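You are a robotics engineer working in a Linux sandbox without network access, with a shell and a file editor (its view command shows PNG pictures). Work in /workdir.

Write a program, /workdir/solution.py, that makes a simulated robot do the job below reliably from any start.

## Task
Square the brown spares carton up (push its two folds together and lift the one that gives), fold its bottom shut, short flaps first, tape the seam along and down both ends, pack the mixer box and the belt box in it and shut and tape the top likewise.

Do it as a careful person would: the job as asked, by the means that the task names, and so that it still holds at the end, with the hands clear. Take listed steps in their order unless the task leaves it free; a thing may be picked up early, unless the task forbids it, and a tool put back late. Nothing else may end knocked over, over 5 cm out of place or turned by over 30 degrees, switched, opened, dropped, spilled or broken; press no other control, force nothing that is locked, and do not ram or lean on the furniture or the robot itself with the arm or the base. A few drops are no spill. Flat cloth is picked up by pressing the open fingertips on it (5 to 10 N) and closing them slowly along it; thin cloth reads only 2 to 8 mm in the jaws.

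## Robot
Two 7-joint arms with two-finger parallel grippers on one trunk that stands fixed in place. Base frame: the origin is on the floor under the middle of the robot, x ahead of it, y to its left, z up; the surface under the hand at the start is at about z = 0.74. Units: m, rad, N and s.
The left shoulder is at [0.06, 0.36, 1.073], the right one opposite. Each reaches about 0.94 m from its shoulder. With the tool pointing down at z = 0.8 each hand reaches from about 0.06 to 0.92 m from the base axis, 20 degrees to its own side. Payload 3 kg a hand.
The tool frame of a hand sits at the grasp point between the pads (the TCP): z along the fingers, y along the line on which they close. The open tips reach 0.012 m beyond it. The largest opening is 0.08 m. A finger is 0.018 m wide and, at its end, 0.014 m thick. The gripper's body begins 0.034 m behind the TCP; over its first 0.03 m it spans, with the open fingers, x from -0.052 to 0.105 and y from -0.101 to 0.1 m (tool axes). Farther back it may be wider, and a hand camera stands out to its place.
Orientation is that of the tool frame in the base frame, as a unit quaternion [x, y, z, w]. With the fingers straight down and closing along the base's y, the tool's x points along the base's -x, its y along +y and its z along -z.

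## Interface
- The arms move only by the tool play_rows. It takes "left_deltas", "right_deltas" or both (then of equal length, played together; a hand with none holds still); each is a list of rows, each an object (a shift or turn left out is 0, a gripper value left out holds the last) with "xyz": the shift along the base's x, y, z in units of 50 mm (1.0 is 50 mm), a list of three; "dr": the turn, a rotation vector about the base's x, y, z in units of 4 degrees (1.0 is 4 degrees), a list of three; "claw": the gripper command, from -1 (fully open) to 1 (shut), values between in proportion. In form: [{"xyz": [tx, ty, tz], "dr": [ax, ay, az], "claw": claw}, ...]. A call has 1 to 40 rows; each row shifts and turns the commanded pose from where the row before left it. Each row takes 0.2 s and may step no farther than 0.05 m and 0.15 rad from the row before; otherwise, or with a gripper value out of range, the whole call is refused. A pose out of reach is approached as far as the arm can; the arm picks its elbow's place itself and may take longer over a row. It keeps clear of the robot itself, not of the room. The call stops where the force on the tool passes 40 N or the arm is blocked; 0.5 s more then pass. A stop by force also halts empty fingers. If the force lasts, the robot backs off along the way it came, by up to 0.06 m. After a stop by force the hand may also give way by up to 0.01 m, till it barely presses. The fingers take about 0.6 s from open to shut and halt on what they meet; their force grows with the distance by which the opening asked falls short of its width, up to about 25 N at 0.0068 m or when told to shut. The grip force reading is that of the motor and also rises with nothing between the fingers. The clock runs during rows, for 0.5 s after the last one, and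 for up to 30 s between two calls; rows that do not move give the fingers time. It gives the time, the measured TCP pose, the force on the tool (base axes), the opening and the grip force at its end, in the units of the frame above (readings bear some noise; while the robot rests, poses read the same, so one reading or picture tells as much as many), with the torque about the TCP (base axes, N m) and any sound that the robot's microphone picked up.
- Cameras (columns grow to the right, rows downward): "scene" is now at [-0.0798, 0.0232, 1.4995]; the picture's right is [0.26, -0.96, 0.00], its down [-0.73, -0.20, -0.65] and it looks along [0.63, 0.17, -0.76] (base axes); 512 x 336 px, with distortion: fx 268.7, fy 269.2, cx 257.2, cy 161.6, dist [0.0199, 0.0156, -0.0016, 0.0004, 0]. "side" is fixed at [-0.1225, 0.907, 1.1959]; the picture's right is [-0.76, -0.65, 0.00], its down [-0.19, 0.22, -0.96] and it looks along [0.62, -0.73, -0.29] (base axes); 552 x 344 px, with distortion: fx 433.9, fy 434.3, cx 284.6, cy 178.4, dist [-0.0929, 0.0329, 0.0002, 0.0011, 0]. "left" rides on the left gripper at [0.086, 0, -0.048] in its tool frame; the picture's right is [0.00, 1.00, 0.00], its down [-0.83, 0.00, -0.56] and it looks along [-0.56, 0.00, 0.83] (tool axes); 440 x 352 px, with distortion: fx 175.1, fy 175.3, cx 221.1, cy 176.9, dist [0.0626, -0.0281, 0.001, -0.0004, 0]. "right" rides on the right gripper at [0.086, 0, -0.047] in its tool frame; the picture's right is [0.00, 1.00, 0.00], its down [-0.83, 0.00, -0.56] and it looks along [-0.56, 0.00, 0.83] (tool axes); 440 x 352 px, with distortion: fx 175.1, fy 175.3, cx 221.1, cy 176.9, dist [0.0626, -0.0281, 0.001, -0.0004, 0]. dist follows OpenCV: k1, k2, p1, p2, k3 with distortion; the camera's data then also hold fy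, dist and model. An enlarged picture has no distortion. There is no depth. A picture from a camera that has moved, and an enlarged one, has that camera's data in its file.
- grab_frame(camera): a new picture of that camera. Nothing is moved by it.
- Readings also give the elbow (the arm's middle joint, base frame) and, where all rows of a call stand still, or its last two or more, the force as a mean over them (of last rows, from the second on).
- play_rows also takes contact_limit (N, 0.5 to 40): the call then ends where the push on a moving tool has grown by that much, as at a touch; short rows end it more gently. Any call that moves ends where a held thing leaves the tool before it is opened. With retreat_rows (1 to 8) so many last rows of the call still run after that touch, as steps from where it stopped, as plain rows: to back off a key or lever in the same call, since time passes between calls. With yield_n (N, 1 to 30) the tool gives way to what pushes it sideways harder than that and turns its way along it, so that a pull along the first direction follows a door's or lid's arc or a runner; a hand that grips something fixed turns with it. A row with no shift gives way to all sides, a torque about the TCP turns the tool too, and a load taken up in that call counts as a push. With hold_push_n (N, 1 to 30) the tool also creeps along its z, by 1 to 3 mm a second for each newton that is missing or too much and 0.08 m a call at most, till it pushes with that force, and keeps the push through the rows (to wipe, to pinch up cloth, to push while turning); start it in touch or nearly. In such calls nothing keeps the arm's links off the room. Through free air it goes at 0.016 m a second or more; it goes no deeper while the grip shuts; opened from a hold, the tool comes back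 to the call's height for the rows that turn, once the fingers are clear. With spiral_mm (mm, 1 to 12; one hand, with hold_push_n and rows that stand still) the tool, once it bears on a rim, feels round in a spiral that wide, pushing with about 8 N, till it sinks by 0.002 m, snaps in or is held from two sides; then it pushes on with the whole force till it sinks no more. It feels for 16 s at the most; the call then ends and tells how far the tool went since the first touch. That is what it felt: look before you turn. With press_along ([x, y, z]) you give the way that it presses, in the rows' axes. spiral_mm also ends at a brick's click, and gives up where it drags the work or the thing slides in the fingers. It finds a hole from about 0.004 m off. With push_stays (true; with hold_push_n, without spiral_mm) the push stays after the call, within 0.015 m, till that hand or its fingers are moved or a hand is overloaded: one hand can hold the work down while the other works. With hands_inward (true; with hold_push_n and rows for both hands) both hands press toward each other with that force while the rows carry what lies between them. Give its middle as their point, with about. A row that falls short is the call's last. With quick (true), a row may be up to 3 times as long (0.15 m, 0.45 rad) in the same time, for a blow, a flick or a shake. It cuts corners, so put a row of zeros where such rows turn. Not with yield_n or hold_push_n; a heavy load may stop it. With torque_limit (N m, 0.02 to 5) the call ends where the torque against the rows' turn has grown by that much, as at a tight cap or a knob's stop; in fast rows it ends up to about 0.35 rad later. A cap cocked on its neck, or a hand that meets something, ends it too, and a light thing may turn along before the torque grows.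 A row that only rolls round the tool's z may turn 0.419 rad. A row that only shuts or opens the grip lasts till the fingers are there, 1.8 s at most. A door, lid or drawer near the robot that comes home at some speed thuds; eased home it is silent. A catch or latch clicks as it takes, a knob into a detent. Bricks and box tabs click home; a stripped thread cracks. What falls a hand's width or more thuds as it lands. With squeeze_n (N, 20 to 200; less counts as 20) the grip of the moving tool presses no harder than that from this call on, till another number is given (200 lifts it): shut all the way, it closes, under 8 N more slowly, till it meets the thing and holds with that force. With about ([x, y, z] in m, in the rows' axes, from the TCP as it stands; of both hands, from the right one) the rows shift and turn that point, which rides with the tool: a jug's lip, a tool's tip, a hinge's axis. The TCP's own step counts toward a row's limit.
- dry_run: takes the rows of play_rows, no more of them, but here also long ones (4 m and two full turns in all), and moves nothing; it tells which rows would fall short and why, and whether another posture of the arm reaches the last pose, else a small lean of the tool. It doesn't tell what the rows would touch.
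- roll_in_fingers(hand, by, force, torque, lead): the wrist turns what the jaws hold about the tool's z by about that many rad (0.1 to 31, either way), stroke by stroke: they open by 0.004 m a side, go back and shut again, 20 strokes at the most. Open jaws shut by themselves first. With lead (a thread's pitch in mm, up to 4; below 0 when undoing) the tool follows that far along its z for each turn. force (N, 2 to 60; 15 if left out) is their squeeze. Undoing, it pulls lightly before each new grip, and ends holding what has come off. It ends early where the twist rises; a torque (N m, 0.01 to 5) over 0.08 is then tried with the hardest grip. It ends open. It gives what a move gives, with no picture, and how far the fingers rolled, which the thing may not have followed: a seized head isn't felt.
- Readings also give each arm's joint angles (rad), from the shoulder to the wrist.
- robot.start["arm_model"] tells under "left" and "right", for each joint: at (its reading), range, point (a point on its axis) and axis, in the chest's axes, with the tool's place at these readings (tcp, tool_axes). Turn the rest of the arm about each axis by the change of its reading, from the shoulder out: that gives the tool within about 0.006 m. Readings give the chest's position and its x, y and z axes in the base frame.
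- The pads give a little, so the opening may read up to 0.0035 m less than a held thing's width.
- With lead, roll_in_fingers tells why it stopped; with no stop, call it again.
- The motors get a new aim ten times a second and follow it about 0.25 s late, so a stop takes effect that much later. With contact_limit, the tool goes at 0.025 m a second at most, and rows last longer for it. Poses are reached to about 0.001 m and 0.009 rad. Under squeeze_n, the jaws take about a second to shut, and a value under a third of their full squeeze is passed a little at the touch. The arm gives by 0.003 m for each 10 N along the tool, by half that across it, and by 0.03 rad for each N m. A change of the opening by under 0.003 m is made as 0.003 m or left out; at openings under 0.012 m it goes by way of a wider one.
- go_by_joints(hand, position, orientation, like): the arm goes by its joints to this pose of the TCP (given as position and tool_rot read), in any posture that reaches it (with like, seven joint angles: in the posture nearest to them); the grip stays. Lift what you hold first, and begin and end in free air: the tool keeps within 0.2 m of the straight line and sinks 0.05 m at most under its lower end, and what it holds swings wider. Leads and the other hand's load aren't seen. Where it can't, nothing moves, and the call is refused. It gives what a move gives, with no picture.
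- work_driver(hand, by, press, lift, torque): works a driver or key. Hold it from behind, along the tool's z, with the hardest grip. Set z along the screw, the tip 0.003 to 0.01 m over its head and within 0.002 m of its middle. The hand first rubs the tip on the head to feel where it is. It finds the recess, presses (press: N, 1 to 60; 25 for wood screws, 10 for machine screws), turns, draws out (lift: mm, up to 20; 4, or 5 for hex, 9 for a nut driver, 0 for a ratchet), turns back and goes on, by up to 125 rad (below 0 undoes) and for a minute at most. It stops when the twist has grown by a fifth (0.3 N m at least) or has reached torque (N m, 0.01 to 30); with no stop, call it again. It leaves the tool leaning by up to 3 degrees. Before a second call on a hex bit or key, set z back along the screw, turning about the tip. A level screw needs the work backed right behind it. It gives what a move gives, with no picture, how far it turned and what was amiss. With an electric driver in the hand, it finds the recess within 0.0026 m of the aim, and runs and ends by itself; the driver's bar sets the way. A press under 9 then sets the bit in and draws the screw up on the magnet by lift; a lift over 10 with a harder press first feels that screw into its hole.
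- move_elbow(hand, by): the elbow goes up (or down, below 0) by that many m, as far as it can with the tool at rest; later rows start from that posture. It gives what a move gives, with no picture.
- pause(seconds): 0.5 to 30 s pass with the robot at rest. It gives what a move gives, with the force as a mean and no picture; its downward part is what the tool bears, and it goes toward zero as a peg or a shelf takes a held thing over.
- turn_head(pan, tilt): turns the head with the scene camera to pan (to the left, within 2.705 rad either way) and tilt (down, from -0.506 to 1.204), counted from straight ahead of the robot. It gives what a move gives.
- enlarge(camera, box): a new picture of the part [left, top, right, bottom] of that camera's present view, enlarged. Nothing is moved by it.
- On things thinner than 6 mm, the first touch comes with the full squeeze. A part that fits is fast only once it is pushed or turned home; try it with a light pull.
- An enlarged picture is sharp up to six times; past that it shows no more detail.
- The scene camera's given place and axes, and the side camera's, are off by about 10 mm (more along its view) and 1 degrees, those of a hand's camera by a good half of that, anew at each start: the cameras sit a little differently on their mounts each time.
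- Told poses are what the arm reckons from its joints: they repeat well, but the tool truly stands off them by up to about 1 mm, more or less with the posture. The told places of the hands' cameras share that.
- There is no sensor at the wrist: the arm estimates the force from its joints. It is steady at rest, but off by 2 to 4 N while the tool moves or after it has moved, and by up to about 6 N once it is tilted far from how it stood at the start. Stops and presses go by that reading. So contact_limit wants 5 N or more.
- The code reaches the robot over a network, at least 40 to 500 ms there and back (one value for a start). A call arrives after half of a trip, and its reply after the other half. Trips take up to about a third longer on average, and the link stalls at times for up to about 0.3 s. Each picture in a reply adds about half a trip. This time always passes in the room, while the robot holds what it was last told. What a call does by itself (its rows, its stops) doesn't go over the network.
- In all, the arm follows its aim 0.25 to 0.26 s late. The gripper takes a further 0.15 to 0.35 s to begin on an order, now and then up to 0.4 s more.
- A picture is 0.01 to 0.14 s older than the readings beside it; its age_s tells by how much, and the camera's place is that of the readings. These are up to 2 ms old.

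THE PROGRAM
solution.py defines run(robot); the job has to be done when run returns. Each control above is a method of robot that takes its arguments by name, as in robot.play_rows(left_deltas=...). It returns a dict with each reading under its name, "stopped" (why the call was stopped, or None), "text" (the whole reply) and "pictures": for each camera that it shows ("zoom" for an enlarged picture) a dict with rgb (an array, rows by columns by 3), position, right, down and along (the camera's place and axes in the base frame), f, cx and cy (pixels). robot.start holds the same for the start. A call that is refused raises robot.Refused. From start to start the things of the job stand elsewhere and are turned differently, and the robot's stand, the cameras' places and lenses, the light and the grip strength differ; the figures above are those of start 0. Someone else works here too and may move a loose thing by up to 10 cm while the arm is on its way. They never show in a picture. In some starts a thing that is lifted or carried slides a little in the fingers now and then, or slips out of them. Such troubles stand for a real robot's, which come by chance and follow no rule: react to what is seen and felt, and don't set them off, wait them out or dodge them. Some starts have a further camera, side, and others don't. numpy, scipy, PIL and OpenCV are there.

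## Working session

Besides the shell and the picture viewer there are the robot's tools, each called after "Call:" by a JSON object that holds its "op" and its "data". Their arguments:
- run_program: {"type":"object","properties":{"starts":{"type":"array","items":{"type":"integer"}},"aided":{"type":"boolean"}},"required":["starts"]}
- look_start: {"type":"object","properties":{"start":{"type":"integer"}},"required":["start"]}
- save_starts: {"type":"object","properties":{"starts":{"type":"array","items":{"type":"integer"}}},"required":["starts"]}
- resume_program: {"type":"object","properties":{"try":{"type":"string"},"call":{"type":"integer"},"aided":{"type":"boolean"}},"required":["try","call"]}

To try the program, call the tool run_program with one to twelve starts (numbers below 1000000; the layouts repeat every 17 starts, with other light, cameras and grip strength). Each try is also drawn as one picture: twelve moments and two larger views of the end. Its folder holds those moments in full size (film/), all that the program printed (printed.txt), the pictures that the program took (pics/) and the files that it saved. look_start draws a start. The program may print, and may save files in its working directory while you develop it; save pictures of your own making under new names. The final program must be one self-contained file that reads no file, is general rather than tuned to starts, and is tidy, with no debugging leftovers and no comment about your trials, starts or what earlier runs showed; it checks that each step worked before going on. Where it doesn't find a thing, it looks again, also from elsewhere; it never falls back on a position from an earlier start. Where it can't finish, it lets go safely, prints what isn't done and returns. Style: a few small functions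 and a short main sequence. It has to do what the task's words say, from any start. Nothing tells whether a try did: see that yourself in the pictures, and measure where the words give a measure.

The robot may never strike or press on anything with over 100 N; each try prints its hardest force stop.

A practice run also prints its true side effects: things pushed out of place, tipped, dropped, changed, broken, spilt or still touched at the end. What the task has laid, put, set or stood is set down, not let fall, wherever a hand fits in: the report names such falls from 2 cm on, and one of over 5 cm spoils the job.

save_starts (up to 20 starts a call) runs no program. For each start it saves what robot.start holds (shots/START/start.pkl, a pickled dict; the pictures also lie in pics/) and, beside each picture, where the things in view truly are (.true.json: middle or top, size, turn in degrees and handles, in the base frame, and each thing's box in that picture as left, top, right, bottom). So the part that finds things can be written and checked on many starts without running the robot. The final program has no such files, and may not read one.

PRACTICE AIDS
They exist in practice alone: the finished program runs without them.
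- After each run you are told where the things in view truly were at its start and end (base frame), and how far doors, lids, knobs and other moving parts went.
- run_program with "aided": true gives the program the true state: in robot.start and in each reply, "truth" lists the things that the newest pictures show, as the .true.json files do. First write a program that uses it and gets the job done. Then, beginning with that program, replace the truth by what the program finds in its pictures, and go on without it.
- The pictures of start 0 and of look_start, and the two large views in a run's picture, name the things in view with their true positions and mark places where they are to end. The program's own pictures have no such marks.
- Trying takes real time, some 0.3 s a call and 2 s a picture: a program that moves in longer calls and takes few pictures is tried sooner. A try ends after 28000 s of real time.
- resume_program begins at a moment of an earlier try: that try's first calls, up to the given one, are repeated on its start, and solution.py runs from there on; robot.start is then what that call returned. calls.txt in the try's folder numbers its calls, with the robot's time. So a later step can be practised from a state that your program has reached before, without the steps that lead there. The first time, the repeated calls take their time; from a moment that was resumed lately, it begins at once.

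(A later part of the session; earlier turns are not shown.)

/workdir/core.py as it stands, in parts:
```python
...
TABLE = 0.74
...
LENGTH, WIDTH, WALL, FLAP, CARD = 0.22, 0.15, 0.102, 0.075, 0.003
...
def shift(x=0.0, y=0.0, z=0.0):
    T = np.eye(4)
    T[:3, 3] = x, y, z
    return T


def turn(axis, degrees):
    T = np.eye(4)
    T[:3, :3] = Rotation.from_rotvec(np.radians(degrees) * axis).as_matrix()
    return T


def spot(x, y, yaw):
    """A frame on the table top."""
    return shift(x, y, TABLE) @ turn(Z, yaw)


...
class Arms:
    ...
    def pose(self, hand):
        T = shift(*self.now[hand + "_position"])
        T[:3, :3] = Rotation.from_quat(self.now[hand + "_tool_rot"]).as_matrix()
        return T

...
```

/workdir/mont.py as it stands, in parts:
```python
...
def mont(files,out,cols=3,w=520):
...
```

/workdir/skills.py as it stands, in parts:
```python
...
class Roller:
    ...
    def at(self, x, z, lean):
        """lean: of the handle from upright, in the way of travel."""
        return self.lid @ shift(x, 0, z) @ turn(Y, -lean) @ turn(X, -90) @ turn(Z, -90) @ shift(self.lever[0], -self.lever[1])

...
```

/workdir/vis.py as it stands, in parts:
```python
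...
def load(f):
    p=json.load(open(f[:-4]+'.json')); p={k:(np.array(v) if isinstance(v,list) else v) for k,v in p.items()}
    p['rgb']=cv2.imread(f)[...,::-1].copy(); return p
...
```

```bash
cd /workdir && cat solution.py | tail -50; cat mont.py; ls runs/048_start17 runs/048_start17/pics; cat shots/0/pics/000_scene.true.json | head -80; python3 -c "
import pickle
d=pickle.load(open('runs/048_start17/data.pkl','rb'))
for k,v in d.items():
    if isinstance(v,dict) and 'rgb' in v: print(k, v['rgb'].shape, {a:b for a,b in v.items() if a!='rgb'})
    else: print(k, v)
"
```

```text
def state(arms):
    T = {t['name'].replace('brown spares carton', '').strip() or 'carton': t for t in arms.now.get('truth') or []}
    ab = lambda n: ''.join(w[0] for w in n.split()).replace('bbf', 'Bb').replace('btf', 'Bt')
    a = ' '.join('%s=%d' % (ab(n), t['now']) for n, t in sorted(T.items()) if 'now' in t and abs(t['now']) >= 1.5 and n not in ('back wall', 'right wall'))
    c = T.get('carton'); return a + ('' if c is None else ' %s y%d t%d' % (c['centre'], c['yaw'], c['tilt']))
def say(arms, tag):
    print(tag, 't%.0f' % arms.now['time_s'], 'L', arms.force('left').round(), 'R', arms.force('right').round(), '|', state(arms), *[s for s in arms.sounds if s != 'rip']); arms.sounds.clear()
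def gsay(arms, tag, lid):
    c = (np.linalg.inv(lid) @ arms.pose('right') @ shift(-ROLLER[0], ROLLER[1]))[:3, 3] * 1e3
    print(tag, 'roller', c.round(1), 'F', (arms.force('right') @ lid[:3, :3]).round(1), arms.now['right_finger_gap'], 'LF', (arms.force('left') @ lid[:3, :3]).round(), (np.linalg.inv(lid) @ t_carton())[:2, 3].round(3) if 'carton' in TRUTH else '', *arms.sounds); arms.sounds.clear()
def t_flat():
    c = TRUTH['carton']; return spot(*c['centre'][:2], c['yaw']) @ shift(0.075)
def t_tube():
    c = TRUTH['carton']; return spot(*c['centre'][:2], c['yaw'])
def t_carton():
    c = TRUTH['carton']; n = np.array([-cs(c['yaw'])[1], cs(c['yaw'])[0]]); p = np.array(c['centre'][:2])
    m = np.mean([t['centre'][:2] for k, t in TRUTH.items() if 'now' in t], axis=0)
    return spot(*(p + n * 0.0765 * np.sign((m - p) @ n)), wrap(c['yaw'], 180))
def t_gun():
    g = TRUTH['red tape gun']; return spot(*g['handles'][0][:2], g['yaw'])
def t_box(name):
    g = TRUTH[name]; return spot(*g['centre'][:2], g['yaw'])
def joints(arms): print('  q', np.array(arms.now['left_joint angles']).round(2), np.array(arms.now['right_joint angles']).round(2))
def ends(arms,C,rim):
    C=C@shift(z=rim-0.105)
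    arms.move(right=[C@tips(0,-0.1,0.3,270,0),C@tips(0.12,-0.03,0.2,350,0),C@tips(0.14,-0.02,0.135,350,5)]); zoom(arms,'right',C@shift(0.11,0,0.07),0.06)
    arms.move(right=[C@tips(0.1,-0.03,0.2,350,0),C@tips(0.0,-0.12,0.25,270,10),C@tips(-0.15,-0.02,0.2,180,0),C@tips(-0.17,0,0.13,180,20)]); zoom(arms,'right',C@shift(-0.11,0,0.07),0.06)
    arms.move(right=[C@tips(-0.15,-0.02,0.25,180,0)])
import pickle
def box_of(pic,T,r):
    P = T[:3, 3] - pic['position']; d = P @ pic['along']; f = pic['f']
    u, v, k = pic['cx'] + f * (P @ pic['right']) / d, pic['cy'] + f * (P @ pic['down']) / d, r * f / d; h, w = pic['rgb'].shape[:2]
    return [int(max(0, u - k * w/h)), int(max(0, v - k)), int(min(w, u + k * w/h)), int(min(h, v + k))]
def run(robot):
    arms=Arms(robot); D={}
    park(arms); arms.note(robot.turn_head(pan=-0.1,tilt=0.85)); base=snap(arms); D['base']=base
    en=lambda cam,box: arms.note(robot.enlarge(camera=cam,box=box))['pictures']['zoom']
    D['wide']=en('scene',box_of(base,spot(0.57,-0.1,0),0.42))
    F=t_flat(); D['flat']=en('scene',box_of(base,F,0.2))
    D['gun']=en('scene',box_of(base,t_gun()@shift(0.08),0.15))
    for n in ('mixer box','belt box'): D[n]=en('scene',box_of(base,t_box(n),0.1))
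    D['truth']=dict(TRUTH)
    P=spot(*F[:2,3],0)
    for i,(l,r) in enumerate([(tips(0.0,0.13,0.27,90),tips(0,-0.13,0.27,270)),(tips(-0.07,0.15,0.22,170),tips(-0.07,-0.15,0.22,190))]):
        arms.move(left=[P@l],right=[P@r],settle=1)
        for h in HANDS: D[h+str(i)]=en(h,[0,0,440,352])
    arms.move(right=[t_gun()@tips(GRIP_AT,0,0.12,180)],left=[t_box('mixer box')@turn(Z,180*(abs(wrap(yaw_of(t_box('mixer box'))-110))>90))@tips(0,0,0.12,0,-14)],settle=1)
    for h in HANDS: D[h+'2']=en(h,[0,0,440,352])
    D['truth2']=dict(TRUTH)
    pickle.dump(D,open('data.pkl','wb'))
import sys,cv2,numpy as np
def mont(files,out,cols=3,w=520):
    ims=[]
    for f in files:
        im=cv2.imread(f) if isinstance(f,str) else f
        s=w/im.shape[1]; im=cv2.resize(im,None,fx=s,fy=s,interpolation=cv2.INTER_CUBIC if s>1 else cv2.INTER_AREA)
        im=cv2.resize(im,(w,im.shape[0]))
        if isinstance(f,str): cv2.putText(im,f.split('/')[-1][:-4],(3,14),0,0.5,(0,255,255),1)
        ims.append(im)
    rows=[]
    for i in range(0,len(ims),cols):
        r=ims[i:i+cols]; h=max(a.shape[0] for a in r)
        r=[np.vstack([a,np.zeros((h-a.shape[0],w,3),np.uint8)]) for a in r]+[np.zeros((h,w,3),np.uint8)]*(cols-len(r))
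        rows.append(np.hstack(r))
    cv2.imwrite(out,np.vstack(rows))
if __name__=='__main__':
    mont(sys.argv[3:],'/workdir/pics/m.png',int(sys.argv[1]),int(sys.argv[2]))
runs/048_start17:
calls.txt
data.pkl
film
film.png
pics
printed.txt
solution.py

runs/048_start17/pics:
000_left.json
000_left.png
000_right.json
000_right.png
000_scene.json
000_scene.png
000_side.json
000_side.png
005_scene.json
005_scene.png
006_zoom.json
006_zoom.png
007_zoom.json
007_zoom.png
008_zoom.json
008_zoom.png
009_zoom.json
009_zoom.png
010_zoom.json
010_zoom.png
013_zoom.json
013_zoom.png
014_zoom.json
014_zoom.png
016_zoom.json
016_zoom.png
017_zoom.json
017_zoom.png
020_zoom.json
020_zoom.png
021_zoom.json
021_zoom.png
{"time_s": 0.0, "things": [{"name": "brown spares carton", "centre": [0.586, -0.001, 0.742], "size": [0.22, 0.101, 0.004], "yaw": -15.0, "tilt": 0, "foot_top_z": [0.74, 0.743], "box": [285, 182, 313, 195]}, {"name": "mixer box", "centre": [0.657, 0.243, 0.759], "size": [0.13, 0.05, 0.038], "yaw": -178.0, "tilt": 0, "foot_top_z": [0.74, 0.778], "box": [242, 123, 263, 154]}, {"name": "brown spares carton inside", "top": [0.575, -0.044, 0.818], "size": [0.208, 0.138], "yaw": -15.0}, {"name": "belt box", "centre": [0.441, 0.292, 0.757], "size": [0.1, 0.054, 0.034], "yaw": 155.0, "tilt": 0, "foot_top_z": [0.74, 0.774], "box": [205, 162, 237, 192]}, {"name": "brown spares carton left bottom flap", "centre": [0.531, -0.074, 0.748], "handles": [[0.546, -0.109, 0.749]], "moves": "turns", "axis": [0.97, -0.26, 0.03], "pivot": [0.541, -0.037, 0.748], "now": 0.0, "shut_open": [90.0, 0.0], "box": [311, 164, 348, 203]}, {"name": "brown spares carton front bottom flap", "centre": [0.564, -0.087, 0.742], "handles": [[0.521, -0.107, 0.742]], "moves": "turns", "axis": [-0.97, 0.26, 0.0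], "pivot": [0.573, -0.05, 0.742], "now": 0.0, "shut_open": [90.0, 0.0], "box": [313, 164, 349, 204]}, {"name": "red tape gun", "centre": [0.54, -0.276, 0.769], "size": [0.307, 0.125, 0.058], "yaw": 8.0, "tilt": 0, "foot_top_z": [0.74, 0.798], "handles": [[0.45, -0.306, 0.769]], "box": [370, 153, 416, 237]}, {"name": "brown spares carton left wall", "centre": [0.553, 0.008, 0.748], "moves": "turns", "axis": [-0.26, -0.97, 0.0], "pivot": [0.625, -0.011, 0.749], "now": 2.0, "shut_open": [90.0, 0.0], "box": [286, 154, 327, 194]}, {"name": "brown spares carton back bottom flap", "centre": [0.708, -0.126, 0.751], "handles": [[0.735, -0.163, 0.751]], "moves": "turns", "axis": [0.97, -0.26, 0.0], "pivot": [0.718, -0.089, 0.751], "now": 0.0, "shut_open": [90.0, 0.0], "box": [329, 131, 366, 172]}, {"name": "brown spares carton left top flap", "centre": [0.574, 0.09, 0.748], "handles": [[0.582, 0.119, 0.748]], "moves": "turns", "axis": [-0.97, 0.26, -0.03], "pivot": [0.565, 0.053, 0.748], "now": 0.0, "shut_open": [90.0, 0.0], "box": [268, 147, 304, 182]}, {"name": "brown spares carton back wall", "centre": [0.731, -0.04, 0.751], "moves": "turns", "axis": [-0.26, -0.97, 0.0], "pivot": [0.838, -0.068, 0.749], "now": 178.0, "shut_open": [90.0, 0.0], "box": [303, 120, 347, 165]}, {"name": "brown spares carton front top flap", "centre": [0.609, 0.085, 0.742], "handles": [[0.617, 0.113, 0.742]], "moves": "turns", "axis": [0.97, -0.26, 0.0], "pivot": [0.6, 0.048, 0.742], "now": 0.0, "shut_open": [90.0, 0.0], "box": [267, 147, 303, 182]}, {"name": "brown spares carton back top flap", "centre": [0.754, 0.046, 0.751], "handles": [[0.762, 0.075, 0.751]], "moves": "turns", "axis": [-0.97, 0.26, 0.0], "pivot": [0.744, 0.009, 0.751], "now": 0.0, "shut_open": [90.0, 0.0], "box": [286, 115, 325,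 153]}, {"name": "brown spares carton right top flap", "centre": [0.787, 0.033, 0.744], "handles": [[0.795, 0.062, 0.744]], "moves": "turns", "axis": [0.97, -0.26, 0.03], "pivot": [0.777, -0.004, 0.744], "now": -0.0, "shut_open": [90.0, 0.0]}]}base (336, 512, 3) {'position': array([-0.0763, -0.0089,  1.5004]), 'right': array([-0.1001, -0.995 ,  0.    ]), 'down': array([-0.7482,  0.0752, -0.6592]), 'along': array([ 0.6559, -0.066 , -0.752 ]), 'f': 226.8, 'cx': 257.2, 'cy': 161.6, 'fy': 227.2, 'dist': array([ 0.0199,  0.0156, -0.0016,  0.0004,  0.    ]), 'model': 'radial', 'age_s': 0.097}
wide (333, 512, 3) {'position': array([-0.0763, -0.0089,  1.5004]), 'right': array([-0.1001, -0.995 ,  0.    ]), 'down': array([-0.7482,  0.0753, -0.6592]), 'along': array([ 0.6559, -0.066 , -0.752 ]), 'f': 397.4, 'cx': 247.1, 'cy': 162.6, 'age_s': 0.116}
flat (333, 512, 3) {'position': array([-0.0763, -0.0089,  1.5004]), 'right': array([-0.1001, -0.995 ,  0.    ]), 'down': array([-0.7482,  0.0753, -0.6592]), 'along': array([ 0.6559, -0.066 , -0.752 ]), 'f': 870.4, 'cx': 308.4, 'cy': 208.5, 'age_s': 0.093}
gun (333, 512, 3) {'position': array([-0.0763, -0.0089,  1.5004]), 'right': array([-0.1001, -0.995 ,  0.    ]), 'down': array([-0.7482,  0.0753, -0.6592]), 'along': array([ 0.6559, -0.066 , -0.752 ]), 'f': 1095.8, 'cx': 9.3, 'cy': 137.7, 'age_s': 0.103}
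mixer box (333, 512, 3) {'position': array([-0.0763, -0.0089,  1.5004]), 'right': array([-0.1001, -0.995 ,  0.    ]), 'down': array([-0.7482,  0.0753, -0.6592]), 'along': array([ 0.6559, -0.066 , -0.752 ]), 'f': 1720.9, 'cx': 798.1, 'cy': 216.3, 'age_s': 0.112}
belt box (333, 512, 3) {'position': array([-0.0763, -0.0089,  1.5004]), 'right': array([-0.1001, -0.995 ,  0.    ]), 'down': array([-0.7482,  0.0753, -0.6592]), 'along': array([ 0.6559, -0.066 , -0.752 ]), 'f': 1483.9, 'cx': 839.7, 'cy': -55.2, 'age_s': 0.099}
truth {'carton': {'name': 'brown spares carton', 'centre': [0.586, -0.001, 0.742], 'size': [0.22, 0.101, 0.004], 'yaw': -15.0, 'tilt': 0, 'foot_top_z': [0.74, 0.743]}, 'mixer box': {'name': 'mixer box', 'centre': [0.657, 0.243, 0.759], 'size': [0.13, 0.05, 0.038], 'yaw': -178.0, 'tilt': 0, 'foot_top_z': [0.74, 0.778]}, 'inside': {'name': 'brown spares carton inside', 'top': [0.575, -0.044, 0.818], 'size': [0.208, 0.138], 'yaw': -15.0}, 'belt box': {'name': 'belt box', 'centre': [0.441, 0.292, 0.757], 'size': [0.1, 0.054, 0.034], 'yaw': 155.0, 'tilt': 0, 'foot_top_z': [0.74, 0.774]}, 'red tape gun': {'name': 'red tape gun', 'centre': [0.54, -0.276, 0.769], 'size': [0.307, 0.125, 0.058], 'yaw': 8.0, 'tilt': 0, 'foot_top_z': [0.74, 0.798], 'handles': [[0.45, -0.306, 0.769]]}, 'left top flap': {'name': 'brown spares carton left top flap', 'centre': [0.574, 0.09, 0.748], 'handles': [[0.582, 0.119, 0.748]], 'moves': 'turns', 'axis': [-0.97, 0.26, -0.03], 'pivot': [0.565, 0.053, 0.748], 'now': 0.0, 'shut_open': [90.0, 0.0]}, 'front top flap': {'name': 'brown spares carton front top flap', 'centre': [0.609, 0.085, 0.742], 'handles': [[0.617, 0.113, 0.742]], 'moves': 'turns', 'axis': [0.97, -0.26, 0.0], 'pivot': [0.6, 0.048, 0.742], 'now': 0.0, 'shut_open': [90.0, 0.0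]}, 'left wall': {'name': 'brown spares carton left wall', 'centre': [0.553, 0.008, 0.748], 'moves': 'turns', 'axis': [-0.26, -0.97, 0.0], 'pivot': [0.625, -0.011, 0.749], 'now': 2.0, 'shut_open': [90.0, 0.0]}}
left0 (351, 440, 3) {'position': array([0.6575, 0.1965, 1.07  ]), 'right': array([1.    , 0.0017, 0.003 ]), 'down': array([-2.000e-04, -8.287e-01,  5.596e-01]), 'along': array([ 0.0035, -0.5596, -0.8287]), 'f': 163.8, 'cx': 221.1, 'cy': 177.8, 'age_s': 0.102}
right0 (351, 440, 3) {'position': array([ 0.6584, -0.236 ,  1.0687]), 'right': array([-1.0e+00, -6.0e-04, -1.7e-03]), 'down': array([-0.0015,  0.8281,  0.5606]), 'along': array([ 0.0011,  0.5606, -0.8281]), 'f': 163.8, 'cx': 221.1, 'cy': 177.8, 'age_s': 0.113}
left1 (351, 440, 3) {'position': array([0.5029, 0.1449, 1.0199]), 'right': array([0.1735, 0.9848, 0.0037]), 'down': array([ 0.8116, -0.1451,  0.5659]), 'along': array([ 0.5579, -0.0952, -0.8244]), 'f': 163.8, 'cx': 221.1, 'cy': 177.8, 'age_s': 0.106}
right1 (351, 440, 3) {'position': array([ 0.5036, -0.1851,  1.0188]), 'right': array([-1.736e-01,  9.849e-01, -7.000e-04]), 'down': array([0.8147, 0.1439, 0.5618]), 'along': array([ 0.5534,  0.097 , -0.8273]), 'f': 163.8, 'cx': 221.1, 'cy': 177.8, 'age_s': 0.083}
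left2 (351, 440, 3) {'position': array([0.5868, 0.2408, 0.9389]), 'right': array([-0.033 ,  0.9994,  0.0034]), 'down': array([0.9378, 0.0298, 0.3459]), 'along': array([ 0.3456,  0.0146, -0.9382]), 'f': 163.8, 'cx': 221.1, 'cy': 177.8, 'age_s': 0.094}
right2 (351, 440, 3) {'position': array([ 0.4089, -0.3114,  0.9187]), 'right': array([-0.14  ,  0.9902,  0.003 ]), 'down': array([0.8173, 0.1139, 0.5647]), 'along': array([ 0.5588,  0.0816, -0.8252]), 'f': 163.8, 'cx': 221.1, 'cy': 177.8, 'age_s': 0.095}
truth2 {'carton': {'name': 'brown spares carton', 'centre': [0.586, -0.001, 0.742], 'size': [0.22, 0.101, 0.004], 'yaw': -15.0, 'tilt': 0, 'foot_top_z': [0.74, 0.743]}, 'mixer box': {'name': 'mixer box', 'centre': [0.657, 0.243, 0.759], 'size': [0.13, 0.05, 0.038], 'yaw': -178.0, 'tilt': 0, 'foot_top_z': [0.74, 0.778]}, 'inside': {'name': 'brown spares carton inside', 'top': [0.575, -0.044, 0.818], 'size': [0.208, 0.138], 'yaw': -15.0}, 'belt box': {'name': 'belt box', 'centre': [0.441, 0.292, 0.757], 'size': [0.1, 0.054, 0.034], 'yaw': 155.0, 'tilt': 0, 'foot_top_z': [0.74, 0.774]}, 'red tape gun': {'name': 'red tape gun', 'centre': [0.54, -0.276, 0.769], 'size': [0.307, 0.125, 0.058], 'yaw': 8.0, 'tilt': 0, 'foot_top_z': [0.74, 0.798], 'handles': [[0.45, -0.306, 0.769]]}, 'left top flap': {'name': 'brown spares carton left top flap', 'centre': [0.574, 0.09, 0.748], 'handles': [[0.582, 0.119, 0.748]], 'moves': 'turns', 'axis': [-0.97, 0.26, -0.03], 'pivot': [0.565, 0.053, 0.748], 'now': 0.0, 'shut_open': [90.0, 0.0]}, 'front top flap': {'name': 'brown spares carton front top flap', 'centre': [0.609, 0.085, 0.742], 'handles': [[0.617, 0.113, 0.742]], 'moves': 'turns', 'axis': [0.97, -0.26, 0.0], 'pivot': [0.6, 0.048, 0.742], 'now': 0.0, 'shut_open': [90.0, 0.0]}, 'left wall':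 {'name': 'brown spares carton left wall', 'centre': [0.553, 0.008, 0.748], 'moves': 'turns', 'axis': [-0.26, -0.97, 0.0], 'pivot': [0.625, -0.011, 0.749], 'now': 2.0, 'shut_open': [90.0, 0.0]}, 'back bottom flap': {'name': 'brown spares carton back bottom flap', 'centre': [0.708, -0.126, 0.751], 'handles': [[0.735, -0.163, 0.751]], 'moves': 'turns', 'axis': [0.97, -0.26, 0.0], 'pivot': [0.718, -0.089, 0.751], 'now': 0.0, 'shut_open': [90.0, 0.0]}, 'back top flap': {'name': 'brown spares carton back top flap', 'centre': [0.754, 0.046, 0.751], 'handles': [[0.762, 0.075, 0.751]], 'moves': 'turns', 'axis': [-0.97, 0.26, 0.0], 'pivot': [0.744, 0.009, 0.751], 'now': 0.0, 'shut_open': [90.0, 0.0]}, 'back wall': {'name': 'brown spares carton back wall', 'centre': [0.731, -0.04, 0.751], 'moves': 'turns', 'axis': [-0.26, -0.97, 0.0], 'pivot': [0.838, -0.068, 0.749], 'now': 178.0, 'shut_open': [90.0, 0.0]}, 'front bottom flap': {'name': 'brown spares carton front bottom flap', 'centre': [0.564, -0.087, 0.742], 'handles': [[0.521, -0.107, 0.742]], 'moves': 'turns', 'axis': [-0.97, 0.26, 0.0], 'pivot': [0.573, -0.05, 0.742], 'now': 0.0, 'shut_open': [90.0, 0.0]}, 'left bottom flap': {'name': 'brown spares carton left bottom flap', 'centre': [0.531, -0.074, 0.748], 'handles': [[0.546, -0.109, 0.749]], 'moves': 'turns', 'axis': [0.97, -0.26, 0.03], 'pivot': [0.541, -0.037, 0.748], 'now': 0.0, 'shut_open': [90.0, 0.0]}, 'leaflet': {'name': 'leaflet', 'centre': [1.021, 0.044, 0.873], 'size': [0.42, 0.193, 0.265], 'yaw': -92.0, 'tilt': 0, 'foot_top_z': [0.74, 1.005]}, 'invoice binder': {'name': 'invoice binder', 'centre': [0.99, 0.48, 0.865], 'size': [0.078, 0.2, 0.25], 'yaw': -90.0, 'tilt': 0, 'foot_top_z': [0.74, 0.99]}, 'right bottom flap': {'name': 'brown spares carton right bottom flap',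 'centre': [0.743, -0.131, 0.744], 'handles': [[0.713, -0.153, 0.744]], 'moves': 'turns', 'axis': [-0.97, 0.26, -0.03], 'pivot': [0.753, -0.094, 0.744], 'now': -0.0, 'shut_open': [90.0, 0.0]}}
```

```bash
cd /workdir && python3 mont.py 4 480 runs/048_start17/pics/0{05,06,07,08,09,10,13,14,16,17,20,21}_*.png
```

```text
(no output)
```

View /workdir/pics/m.png

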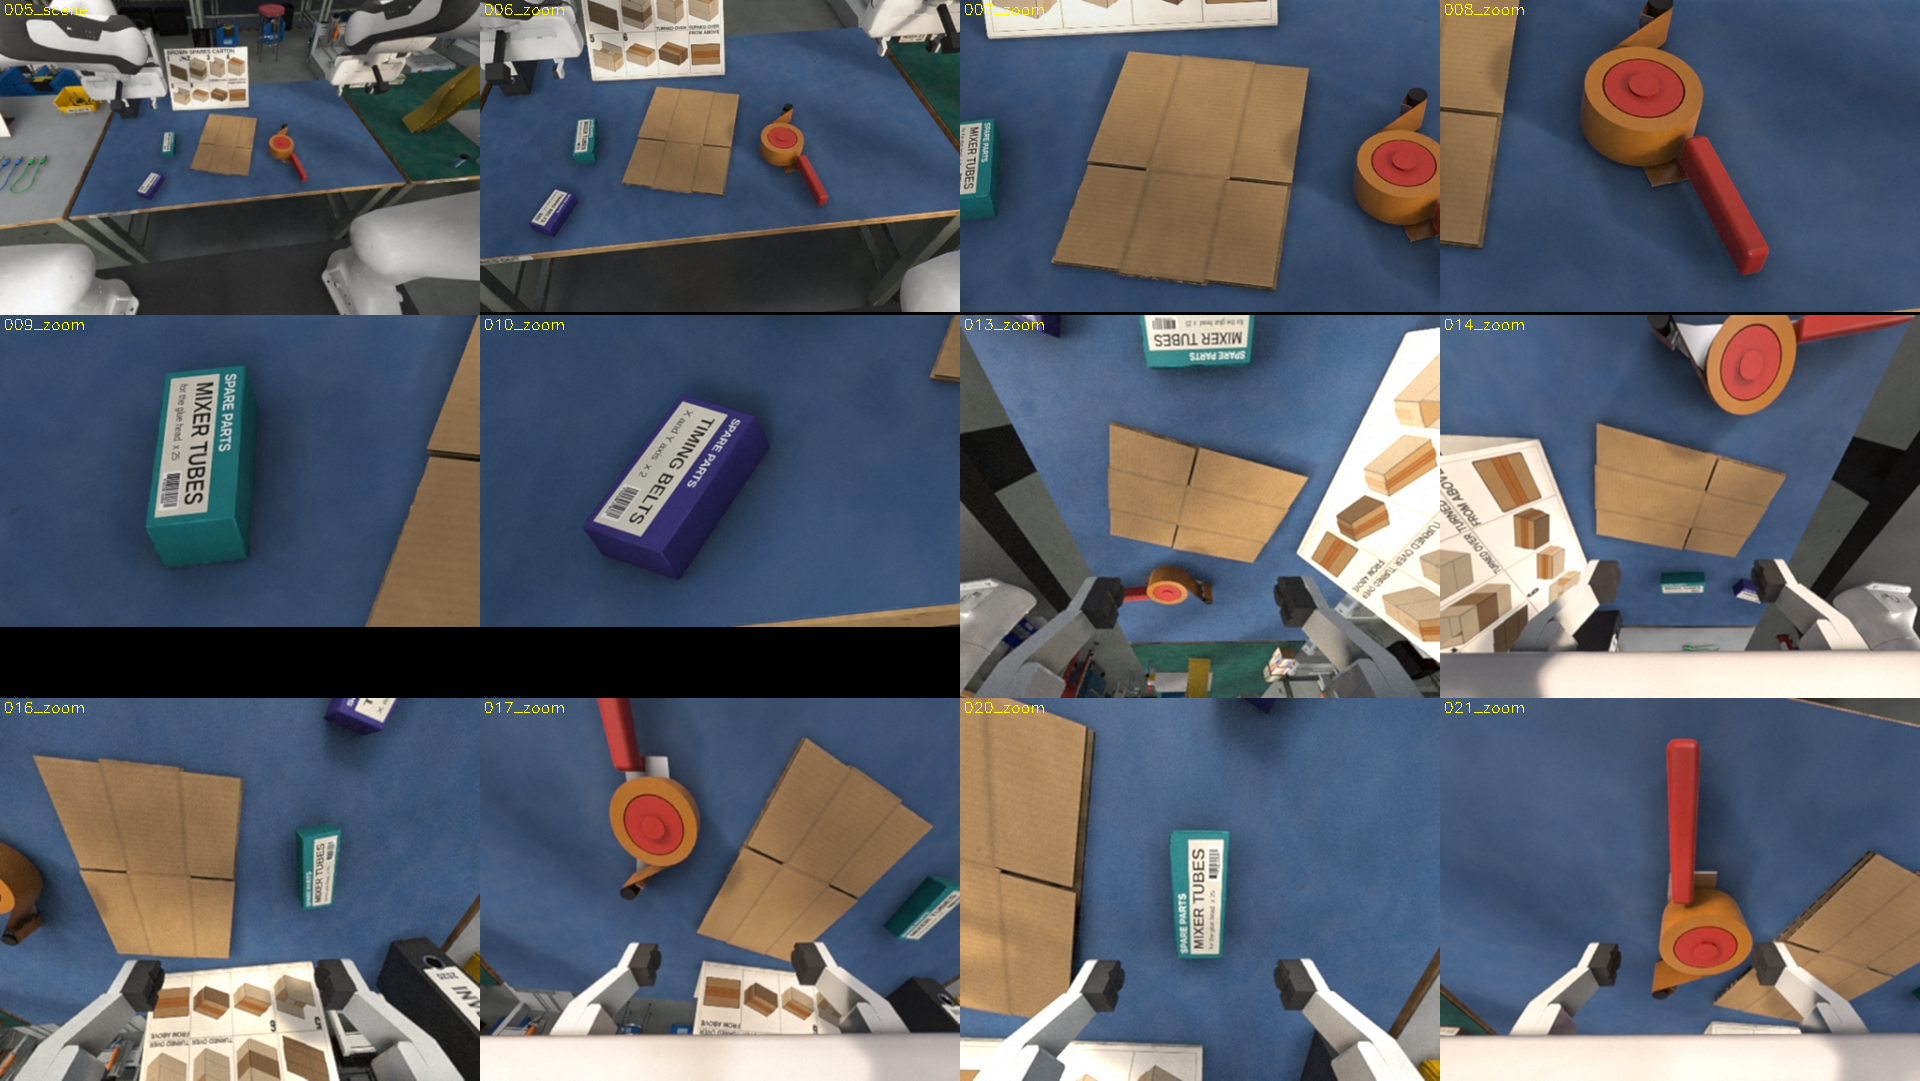

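```bash
cd /workdir && cat > chroma.py <<'E'
import pickle,cv2,numpy as np,glob
import matplotlib; matplotlib.use('Agg')
E
python3 -c "import matplotlib" ; cat > chroma.py <<'E'
import pickle,cv2,numpy as np,glob
from mont import mont
def chroma(rgb):
    im=cv2.GaussianBlur(rgb.astype(np.float32),(0,0),0.8)+4
    c=np.log(im[...,[0,2]]/im[...,[1]])
    blue=(c[...,0]>-0.6)&(c[...,0]<-0.12)&(c[...,1]>0.1)&(c[...,1]<0.55)
    t=np.median(c[blue],axis=0)
    return c-t,t,np.median(im[blue],axis=0)
ims=[]
for s in (17,19,26,29,30,31):
    d=pickle.load(open('runs/048_start%d/data.pkl'%s,'rb'))
    for group in (('flat','gun','mixer box','belt box'),('left2','right2','left1','right1')):
        H=np.zeros((400,400)); C=np.zeros((400,400,3))
        for k in group:
            c,t,m=chroma(d[k]['rgb'])
            if k in('flat','left2','right2'): print(s,k,t.round(2),m.round())
            u=np.clip((c[...,0]*100+200).astype(int),0,399); v=np.clip((200-c[...,1]*100).astype(int),0,399)
            np.add.at(H,(v,u),1); np.add.at(C,(v,u),d[k]['rgb'][...,::-1])
        C=C/np.maximum(H,1)[...,None]; C=C/np.maximum(C.max(2,keepdims=True),1)*255*np.clip(np.log1p(H)/4,0,1)[...,None]
        C=C.astype(np.uint8)
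        for g in range(0,400,50): C[g,:]=np.maximum(C[g,:],60); C[:,g]=np.maximum(C[:,g],60)
        ims.append(C)
mont(ims,'pics/m.png',4,400)
E
python3 chroma.py
```

```text
17 flat [-0.3   0.31] [ 58.  78. 107.]
17 left2 [-0.29  0.28] [ 74. 100. 134.]
17 right2 [-0.25  0.28] [ 68.  88. 117.]
19 flat [-0.31  0.33] [ 63.  86. 120.]
19 left2 [-0.29  0.33] [ 70.  95. 132.]
19 right2 [-0.37  0.37] [ 54.  79. 114.]
26 flat [-0.26  0.28] [ 71.  92. 123.]
26 left2 [-0.23  0.26] [53. 67. 88.]
26 right2 [-0.16  0.2 ] [ 72.  84. 103.]
29 flat [-0.21  0.23] [ 79.  98. 124.]
29 left2 [-0.29  0.27] [ 69.  92. 121.]
29 right2 [-0.31  0.28] [ 70.  96. 127.]
30 flat [-0.24  0.28] [ 74.  94. 125.]
30 left2 [-0.28  0.32] [ 71.  94. 130.]
30 right2 [-0.28  0.32] [ 70.  93. 129.]
31 flat [-0.27  0.27] [ 63.  83. 108.]
31 left2 [-0.29  0.3 ] [ 59.  80. 108.]
31 right2 [-0.27  0.28] [ 67.  88. 116.]Traceback (most recent call last):
  File "<string>", line 1, in <module>
    import matplotlib
ModuleNotFoundError: No module named 'matplotlib'
```

View /workdir/pics/m.png

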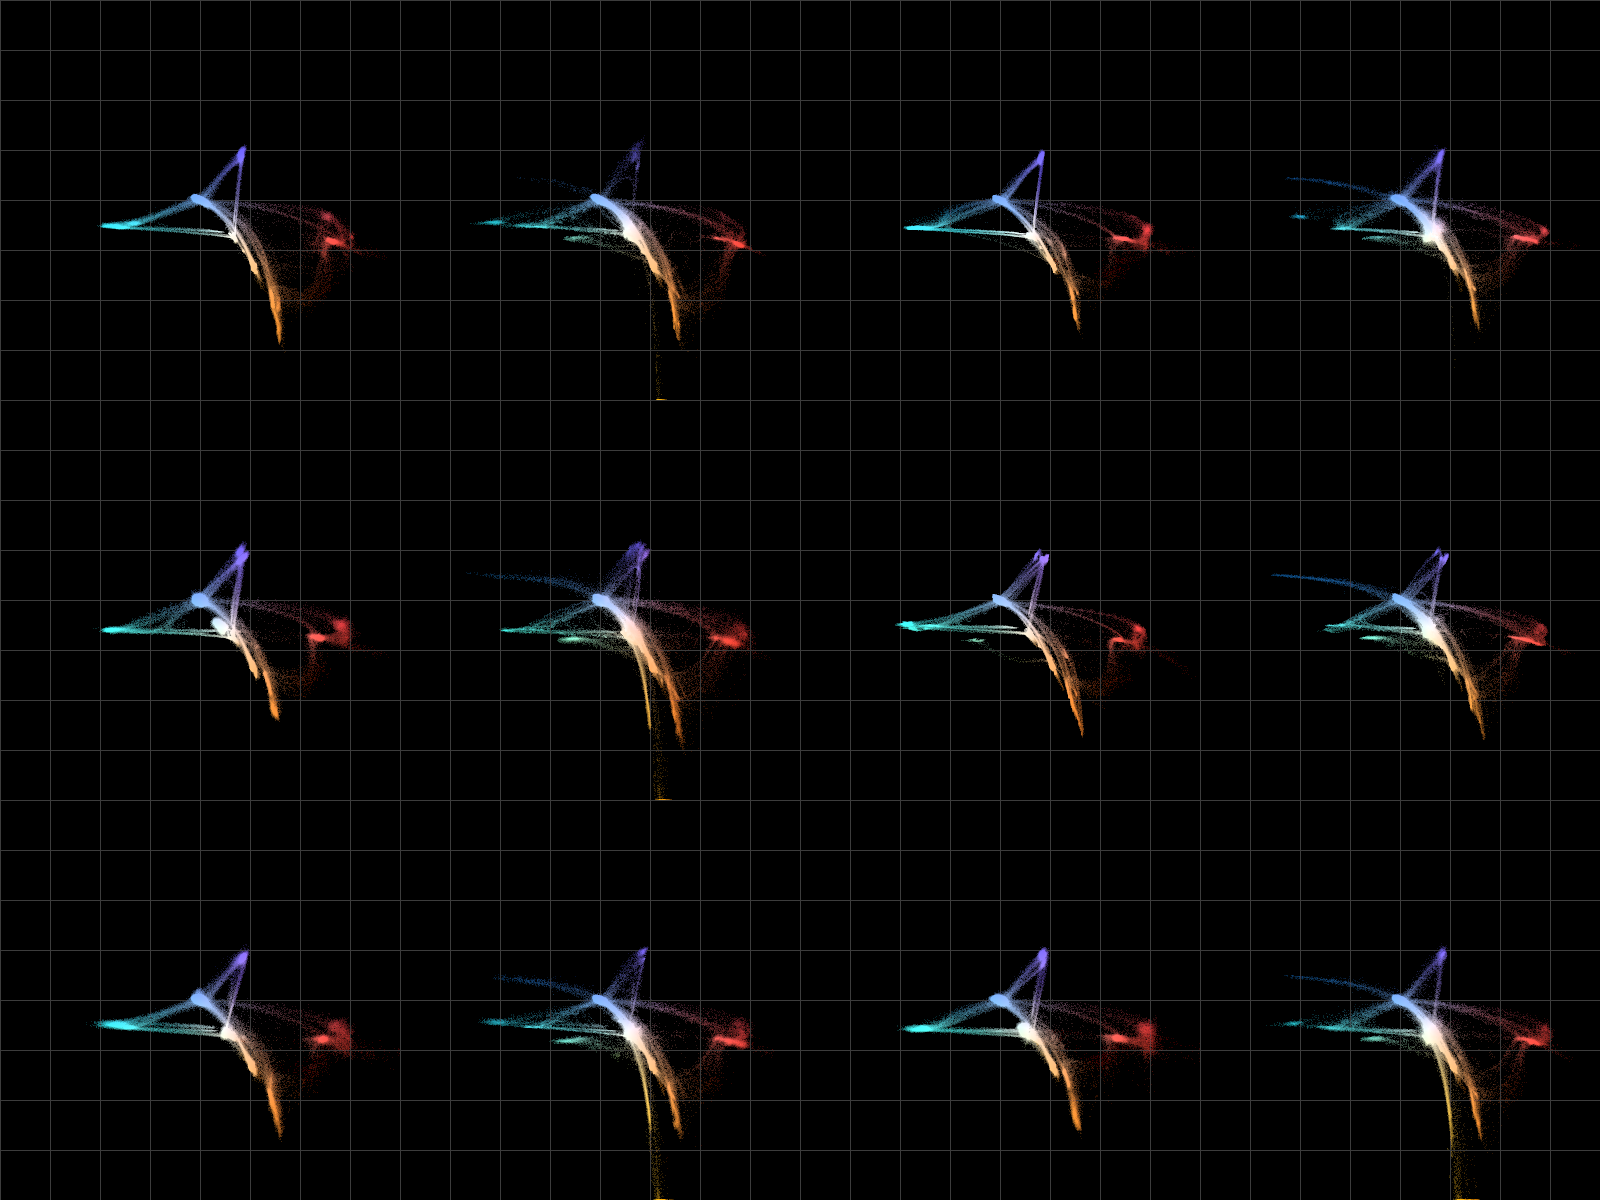

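```bash
cd /workdir && cat > eyes.py <<'E'


# Seeing: things are models of convex parts whose outline is fitted to the edges of their paint on the table.

PAINTS = {"table": (0, 0), "grey": (0.3, -0.3), "card": (0.54, -0.66), "tape": (0.74, -1.08), "red": (1.25, -0.38),
          "teal": (-0.7, -0.27), "purple": (0.42, 0.45), "green": (-0.25, -0.39), "yellow": (0.45, -1.15)}


def block(xs, ys, zs):
    return np.array([(x, y, z, 1) for x in xs for y in ys for z in zs])


def both_ways(half):
    return -half, half


def flat_shape(a=0.188, b=0.185, c=0.1255, d=0.007, e=0.0125):
    def layers(x, y):
        return np.vstack([block([-x], both_ways(y), [0, d]), block([0.035], both_ways(y), [0]),
                          block([-0.035], both_ways(y), [e]), block([x], both_ways(y), [0.005, e])])
    return [layers(a, WALL / 2), layers(b, c)]


def gun_shape():
    roll = [block([0.123 + 0.054 * c], [0.025 + 0.054 * s], [0.008, 0.058]) for c, s in map(cs, range(0, 360, 15))]
    return [np.vstack(roll), block([-0.062, 0.065], both_ways(0.011), [0.014, 0.044])]


class View:
    """An enlarged picture, with each pixel's paint judged against the colour of the table."""

    def __init__(self, camera, picture, fixes):
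        self.camera, self.fixes, self.f, self.middle = camera, fixes, picture["f"], np.array([picture["cx"], picture["cy"]])
        self.told = np.vstack([np.column_stack([picture[k] for k in ("right", "down", "along", "position")]), [0, 0, 0, 1]])
        light = cv2.GaussianBlur(np.float32(picture["rgb"]), (0, 0), 0.8) + 4
        self.tint = np.log(light[..., ::2] / light[..., 1:2])
        red, blue = self.tint[..., 0], self.tint[..., 1]
        bluish = (blue - red > 0.2) & (np.abs(blue + red) < 0.3)
        self.tint -= np.median(self.tint[bluish], axis=0) if bluish.mean() > 0.02 else np.float32([-0.28, 0.29])
        self.paint = np.argmin([((self.tint - tint) ** 2).sum(-1) for tint in np.float32(list(PAINTS.values()))], axis=0)

    def frame(self):
        fix = self.fixes[self.camera]
        T = shift(*fix[:3])
        T[:3, :3] = cv2.Rodrigues(fix[3:])[0]
        return self.told @ T

    def pixels(self, points):
        x, y, z, _ = np.linalg.solve(self.frame(), np.transpose(points))
        return self.middle + self.f * np.stack([x, y], -1) / np.maximum(z, 0.02)[..., None]

    def ground(self, pixels, height=0.0):
        T = self.frame()
        rays = (pixels - self.middle) / self.f @ T[:3, :2].T + T[:3, 2]
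        return T[:2, 3] + rays[..., :2] * (TABLE + height - T[2, 3]) / np.minimum(rays[..., 2:], -0.01)

    def mask(self, *paints):
        return np.uint8(np.isin(self.paint, [list(PAINTS).index(paint) for paint in paints]))

    def hulls(self, parts, pose):
        return [p[cv2.convexHull(np.float32(p), returnPoints=False)[:, 0]] for p in (self.pixels(part @ pose.T) for part in parts)]

    def silhouette(self, parts, pose):
        mask = np.zeros(self.paint.shape, np.uint8)
        for hull in self.hulls(parts, pose):
            cv2.fillConvexPoly(mask, np.int32(np.round(hull)), 1)
        return mask

    def edges(self, paints):
        """The points, finer than a pixel, where these paints end on the table."""
        def nearby(mask):
            mask = np.float32(cv2.erode(mask, np.ones((3, 3))))
            weight = cv2.GaussianBlur(mask, (0, 0), 2.5)
            return cv2.GaussianBlur(self.tint * mask[..., None], (0, 0), 2.5) / (weight[..., None] + 1e-9), weight > 0.03

        (outer, by_table), (inner, by_thing) = nearby(self.mask("table")), nearby(self.mask(*paints))
        share = ((self.tint - outer) * (inner - outer)).sum(-1) / (((inner - outer) ** 2).sum(-1) + 1e-9) - 0.5
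        slope = np.dstack(np.gradient(share)[::-1])
        steep = np.linalg.norm(slope, axis=-1)
        at = by_table & by_thing & (steep > 0.1) & (np.abs(share) < 0.5 * steep)
        return np.argwhere(at)[:, ::-1] - slope[at] * (share[at] / steep[at] ** 2)[:, None]

    def misses(self, points, parts, pose):
        """How far each point lies outside the outline of the parts, in metres."""
        def outside(hull):
            normals = (np.roll(hull, -1, 0) - hull) @ [[0, -1], [1, 0]]
            normals /= np.linalg.norm(normals, axis=1, keepdims=True) + 1e-9
            return (points @ normals.T - (hull * normals).sum(1)).max(1)

        return np.min([outside(hull) for hull in self.hulls(parts, pose)], axis=0) * np.linalg.solve(self.told, pose[:, 3])[2] / self.f
E
cat > vtest.py <<'E'
import pickle,time
exec(open('core.py').read()+open('eyes.py').read())
np.set_printoptions(precision=1,suppress=True,linewidth=200)
def true_flat(T):
    c=T['carton']; P=[np.array(T[k]['pivot'][:2]) for k in T if 'flap' in k]
    return spot(*c['centre'][:2],c['yaw'])@shift(0.075)
for s in (17,19,26,29,30,31):
    d=pickle.load(open('runs/048_start%d/data.pkl'%s,'rb')); F=true_flat(d['truth2'])
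    fixes={c:np.zeros(6) for c in('scene','left','right')}
    t0=time.time()
    V=[View(c,d[k],fixes) for c,k in(('scene','flat'),('left','left0'),('left','left1'),('right','right0'),('right','right1'))]
    E=[v.edges(['card']) for v in V]
    E=[e[abs(v.misses(e,flat_shape(),F))<0.03][::2] for v,e in zip(V,E)]
    sh0=np.array([0.188,0.185,0.1255,0.007,0.0125])
    def res(p,soft):
        for i,c in enumerate(fixes): fixes[c]=p[3+6*i:9+6*i]*0.01
        P=F@shift(p[0]*.01,p[1]*.01)@turn(Z,p[2]); S=flat_shape(*(sh0+p[21:]*0.002))
        r=np.concatenate([v.misses(e,S,P) for v,e in zip(V,E)])/soft
        return np.concatenate([np.sign(r)*np.sqrt(np.log1p(r*r))*0.3,p[3:]])
    p=np.zeros(26)
    for soft in(0.006,0.001): p=least_squares(res,p,args=(soft,),diff_step=None,max_nfev=30).x
    res(p,1); P=F@shift(p[0]*.01,p[1]*.01)@turn(Z,p[2]); S=flat_shape(*(sh0+p[21:]*0.002))
    print(s,'err',p[:2]*10,round(p[2],2),'shape',(sh0+p[21:]*0.002)*1e3,'t',round(time.time()-t0,1),[ (len(e),round(np.median(abs(v.misses(e,S,P)))*1e3,2)) for v,e in zip(V,E)])
    print('   ',*[fixes[c]*1e3 for c in fixes])
    if s==17:
        from mont import mont
        ims=[]
        for v,e,k in zip(V,E,('flat','left0','left1','right0','right1')):
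            im=cv2.resize(d[k]['rgb'][...,::-1],None,fx=2,fy=2,interpolation=cv2.INTER_CUBIC).copy()
            for h in v.hulls(S,P): cv2.polylines(im,[np.int32((h*2+0.5)*16)],True,(0,255,0),1,cv2.LINE_AA,4)
            for q in e: im[int(q[1]*2+1)%im.shape[0],int(q[0]*2+1)%im.shape[1]]=(0,0,255)
            ims.append(im)
        mont(ims[:4],'pics/m.png',2,880)
E
python3 vtest.py
```

```text
17 err [0.1 0.4] 0.27 shape [189.2 185.5 128.2   5.6  13.4] t 0.9 [(410, np.float64(0.24)), (234, np.float64(0.51)), (294, np.float64(0.5)), (227, np.float64(0.28)), (275, np.float64(0.45))]
    [ 1.8 -0.9 13.1  2.2  5.8  7.6] [ 2.2  0.5 -0.5  2.4 10.6 -2.2] [ -5.4   4.9 -14.5   0.9   8.4   2.6]
19 err [-0.3 -0.9] -0.5 shape [185.6 182.  125.8   6.2  13.2] t 0.7 [(402, np.float64(0.37)), (236, np.float64(0.31)), (292, np.float64(0.36)), (223, np.float64(0.41)), (269, np.float64(0.37))]
    [ 0.3 -0.6 12.5  2.9 -7.8 19.6] [-0.1 -1.7 11.7 10.3 -2.   7.9] [ 1.6  1.   2.1  1.2 -1.  11.1]
26 err [ 1.  -0.9] 0.49 shape [186.8 183.  126.9   5.5  12.9] t 0.8 [(496, np.float64(0.58)), (184, np.float64(0.61)), (246, np.float64(0.31)), (199, np.float64(0.47)), (236, np.float64(0.46))]
    [  4.2  10.3   4.5 -18.  -10.3  13.3] [-1.3 -2.4 -6.   5.7 -3.4  0.5] [-1.3  0.5 -4.4 -7.1  7.6 -8.1]
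29 err [-1.2  0. ] -0.74 shape [186.6 183.  126.5   5.5  12.2] t 0.7 [(417, np.float64(0.29)), (222, np.float64(0.6)), (280, np.float64(0.32)), (228, np.float64(0.38)), (274, np.float64(0.29))]
    [  3.4  -0.  -10.    6.3   4.6  -0.1] [ -3.7   8.1  -3.2  -0.4 -11.7  -0.1] [ 2.7  4.2  5.7 -3.7  6.6  0.3]
30 err [-0.5  0.5] -0.08 shape [186.7 182.8 126.5   5.   13.1] t 0.7 [(460, np.float64(0.36)), (224, np.float64(0.47)), (266, np.float64(0.33)), (221, np.float64(0.39)), (261, np.float64(0.23))]
    [ -9.5  -5.6 -21.    3.1  -2.5   5.2] [-1.8  2.8 -1.7  3.9 -9.3  9.7] [-2.6  2.4  4.6  1.9 12.4  0.3]
31 err [-1.1 -1.1] 0.21 shape [186.6 183.  126.5   5.5  13.6] t 0.8 [(316, np.float64(0.19)), (156, np.float64(0.34)), (188, np.float64(0.29)), (155, np.float64(0.53)), (199, np.float64(0.48))]
    [-5.7 -4.8  3.   3.  -9.  12.4] [ 4.1  1.8 -0.8  1.   1.8 -1. ] [-0.4  1.   2.  -3.3  3.9  4.2]
```

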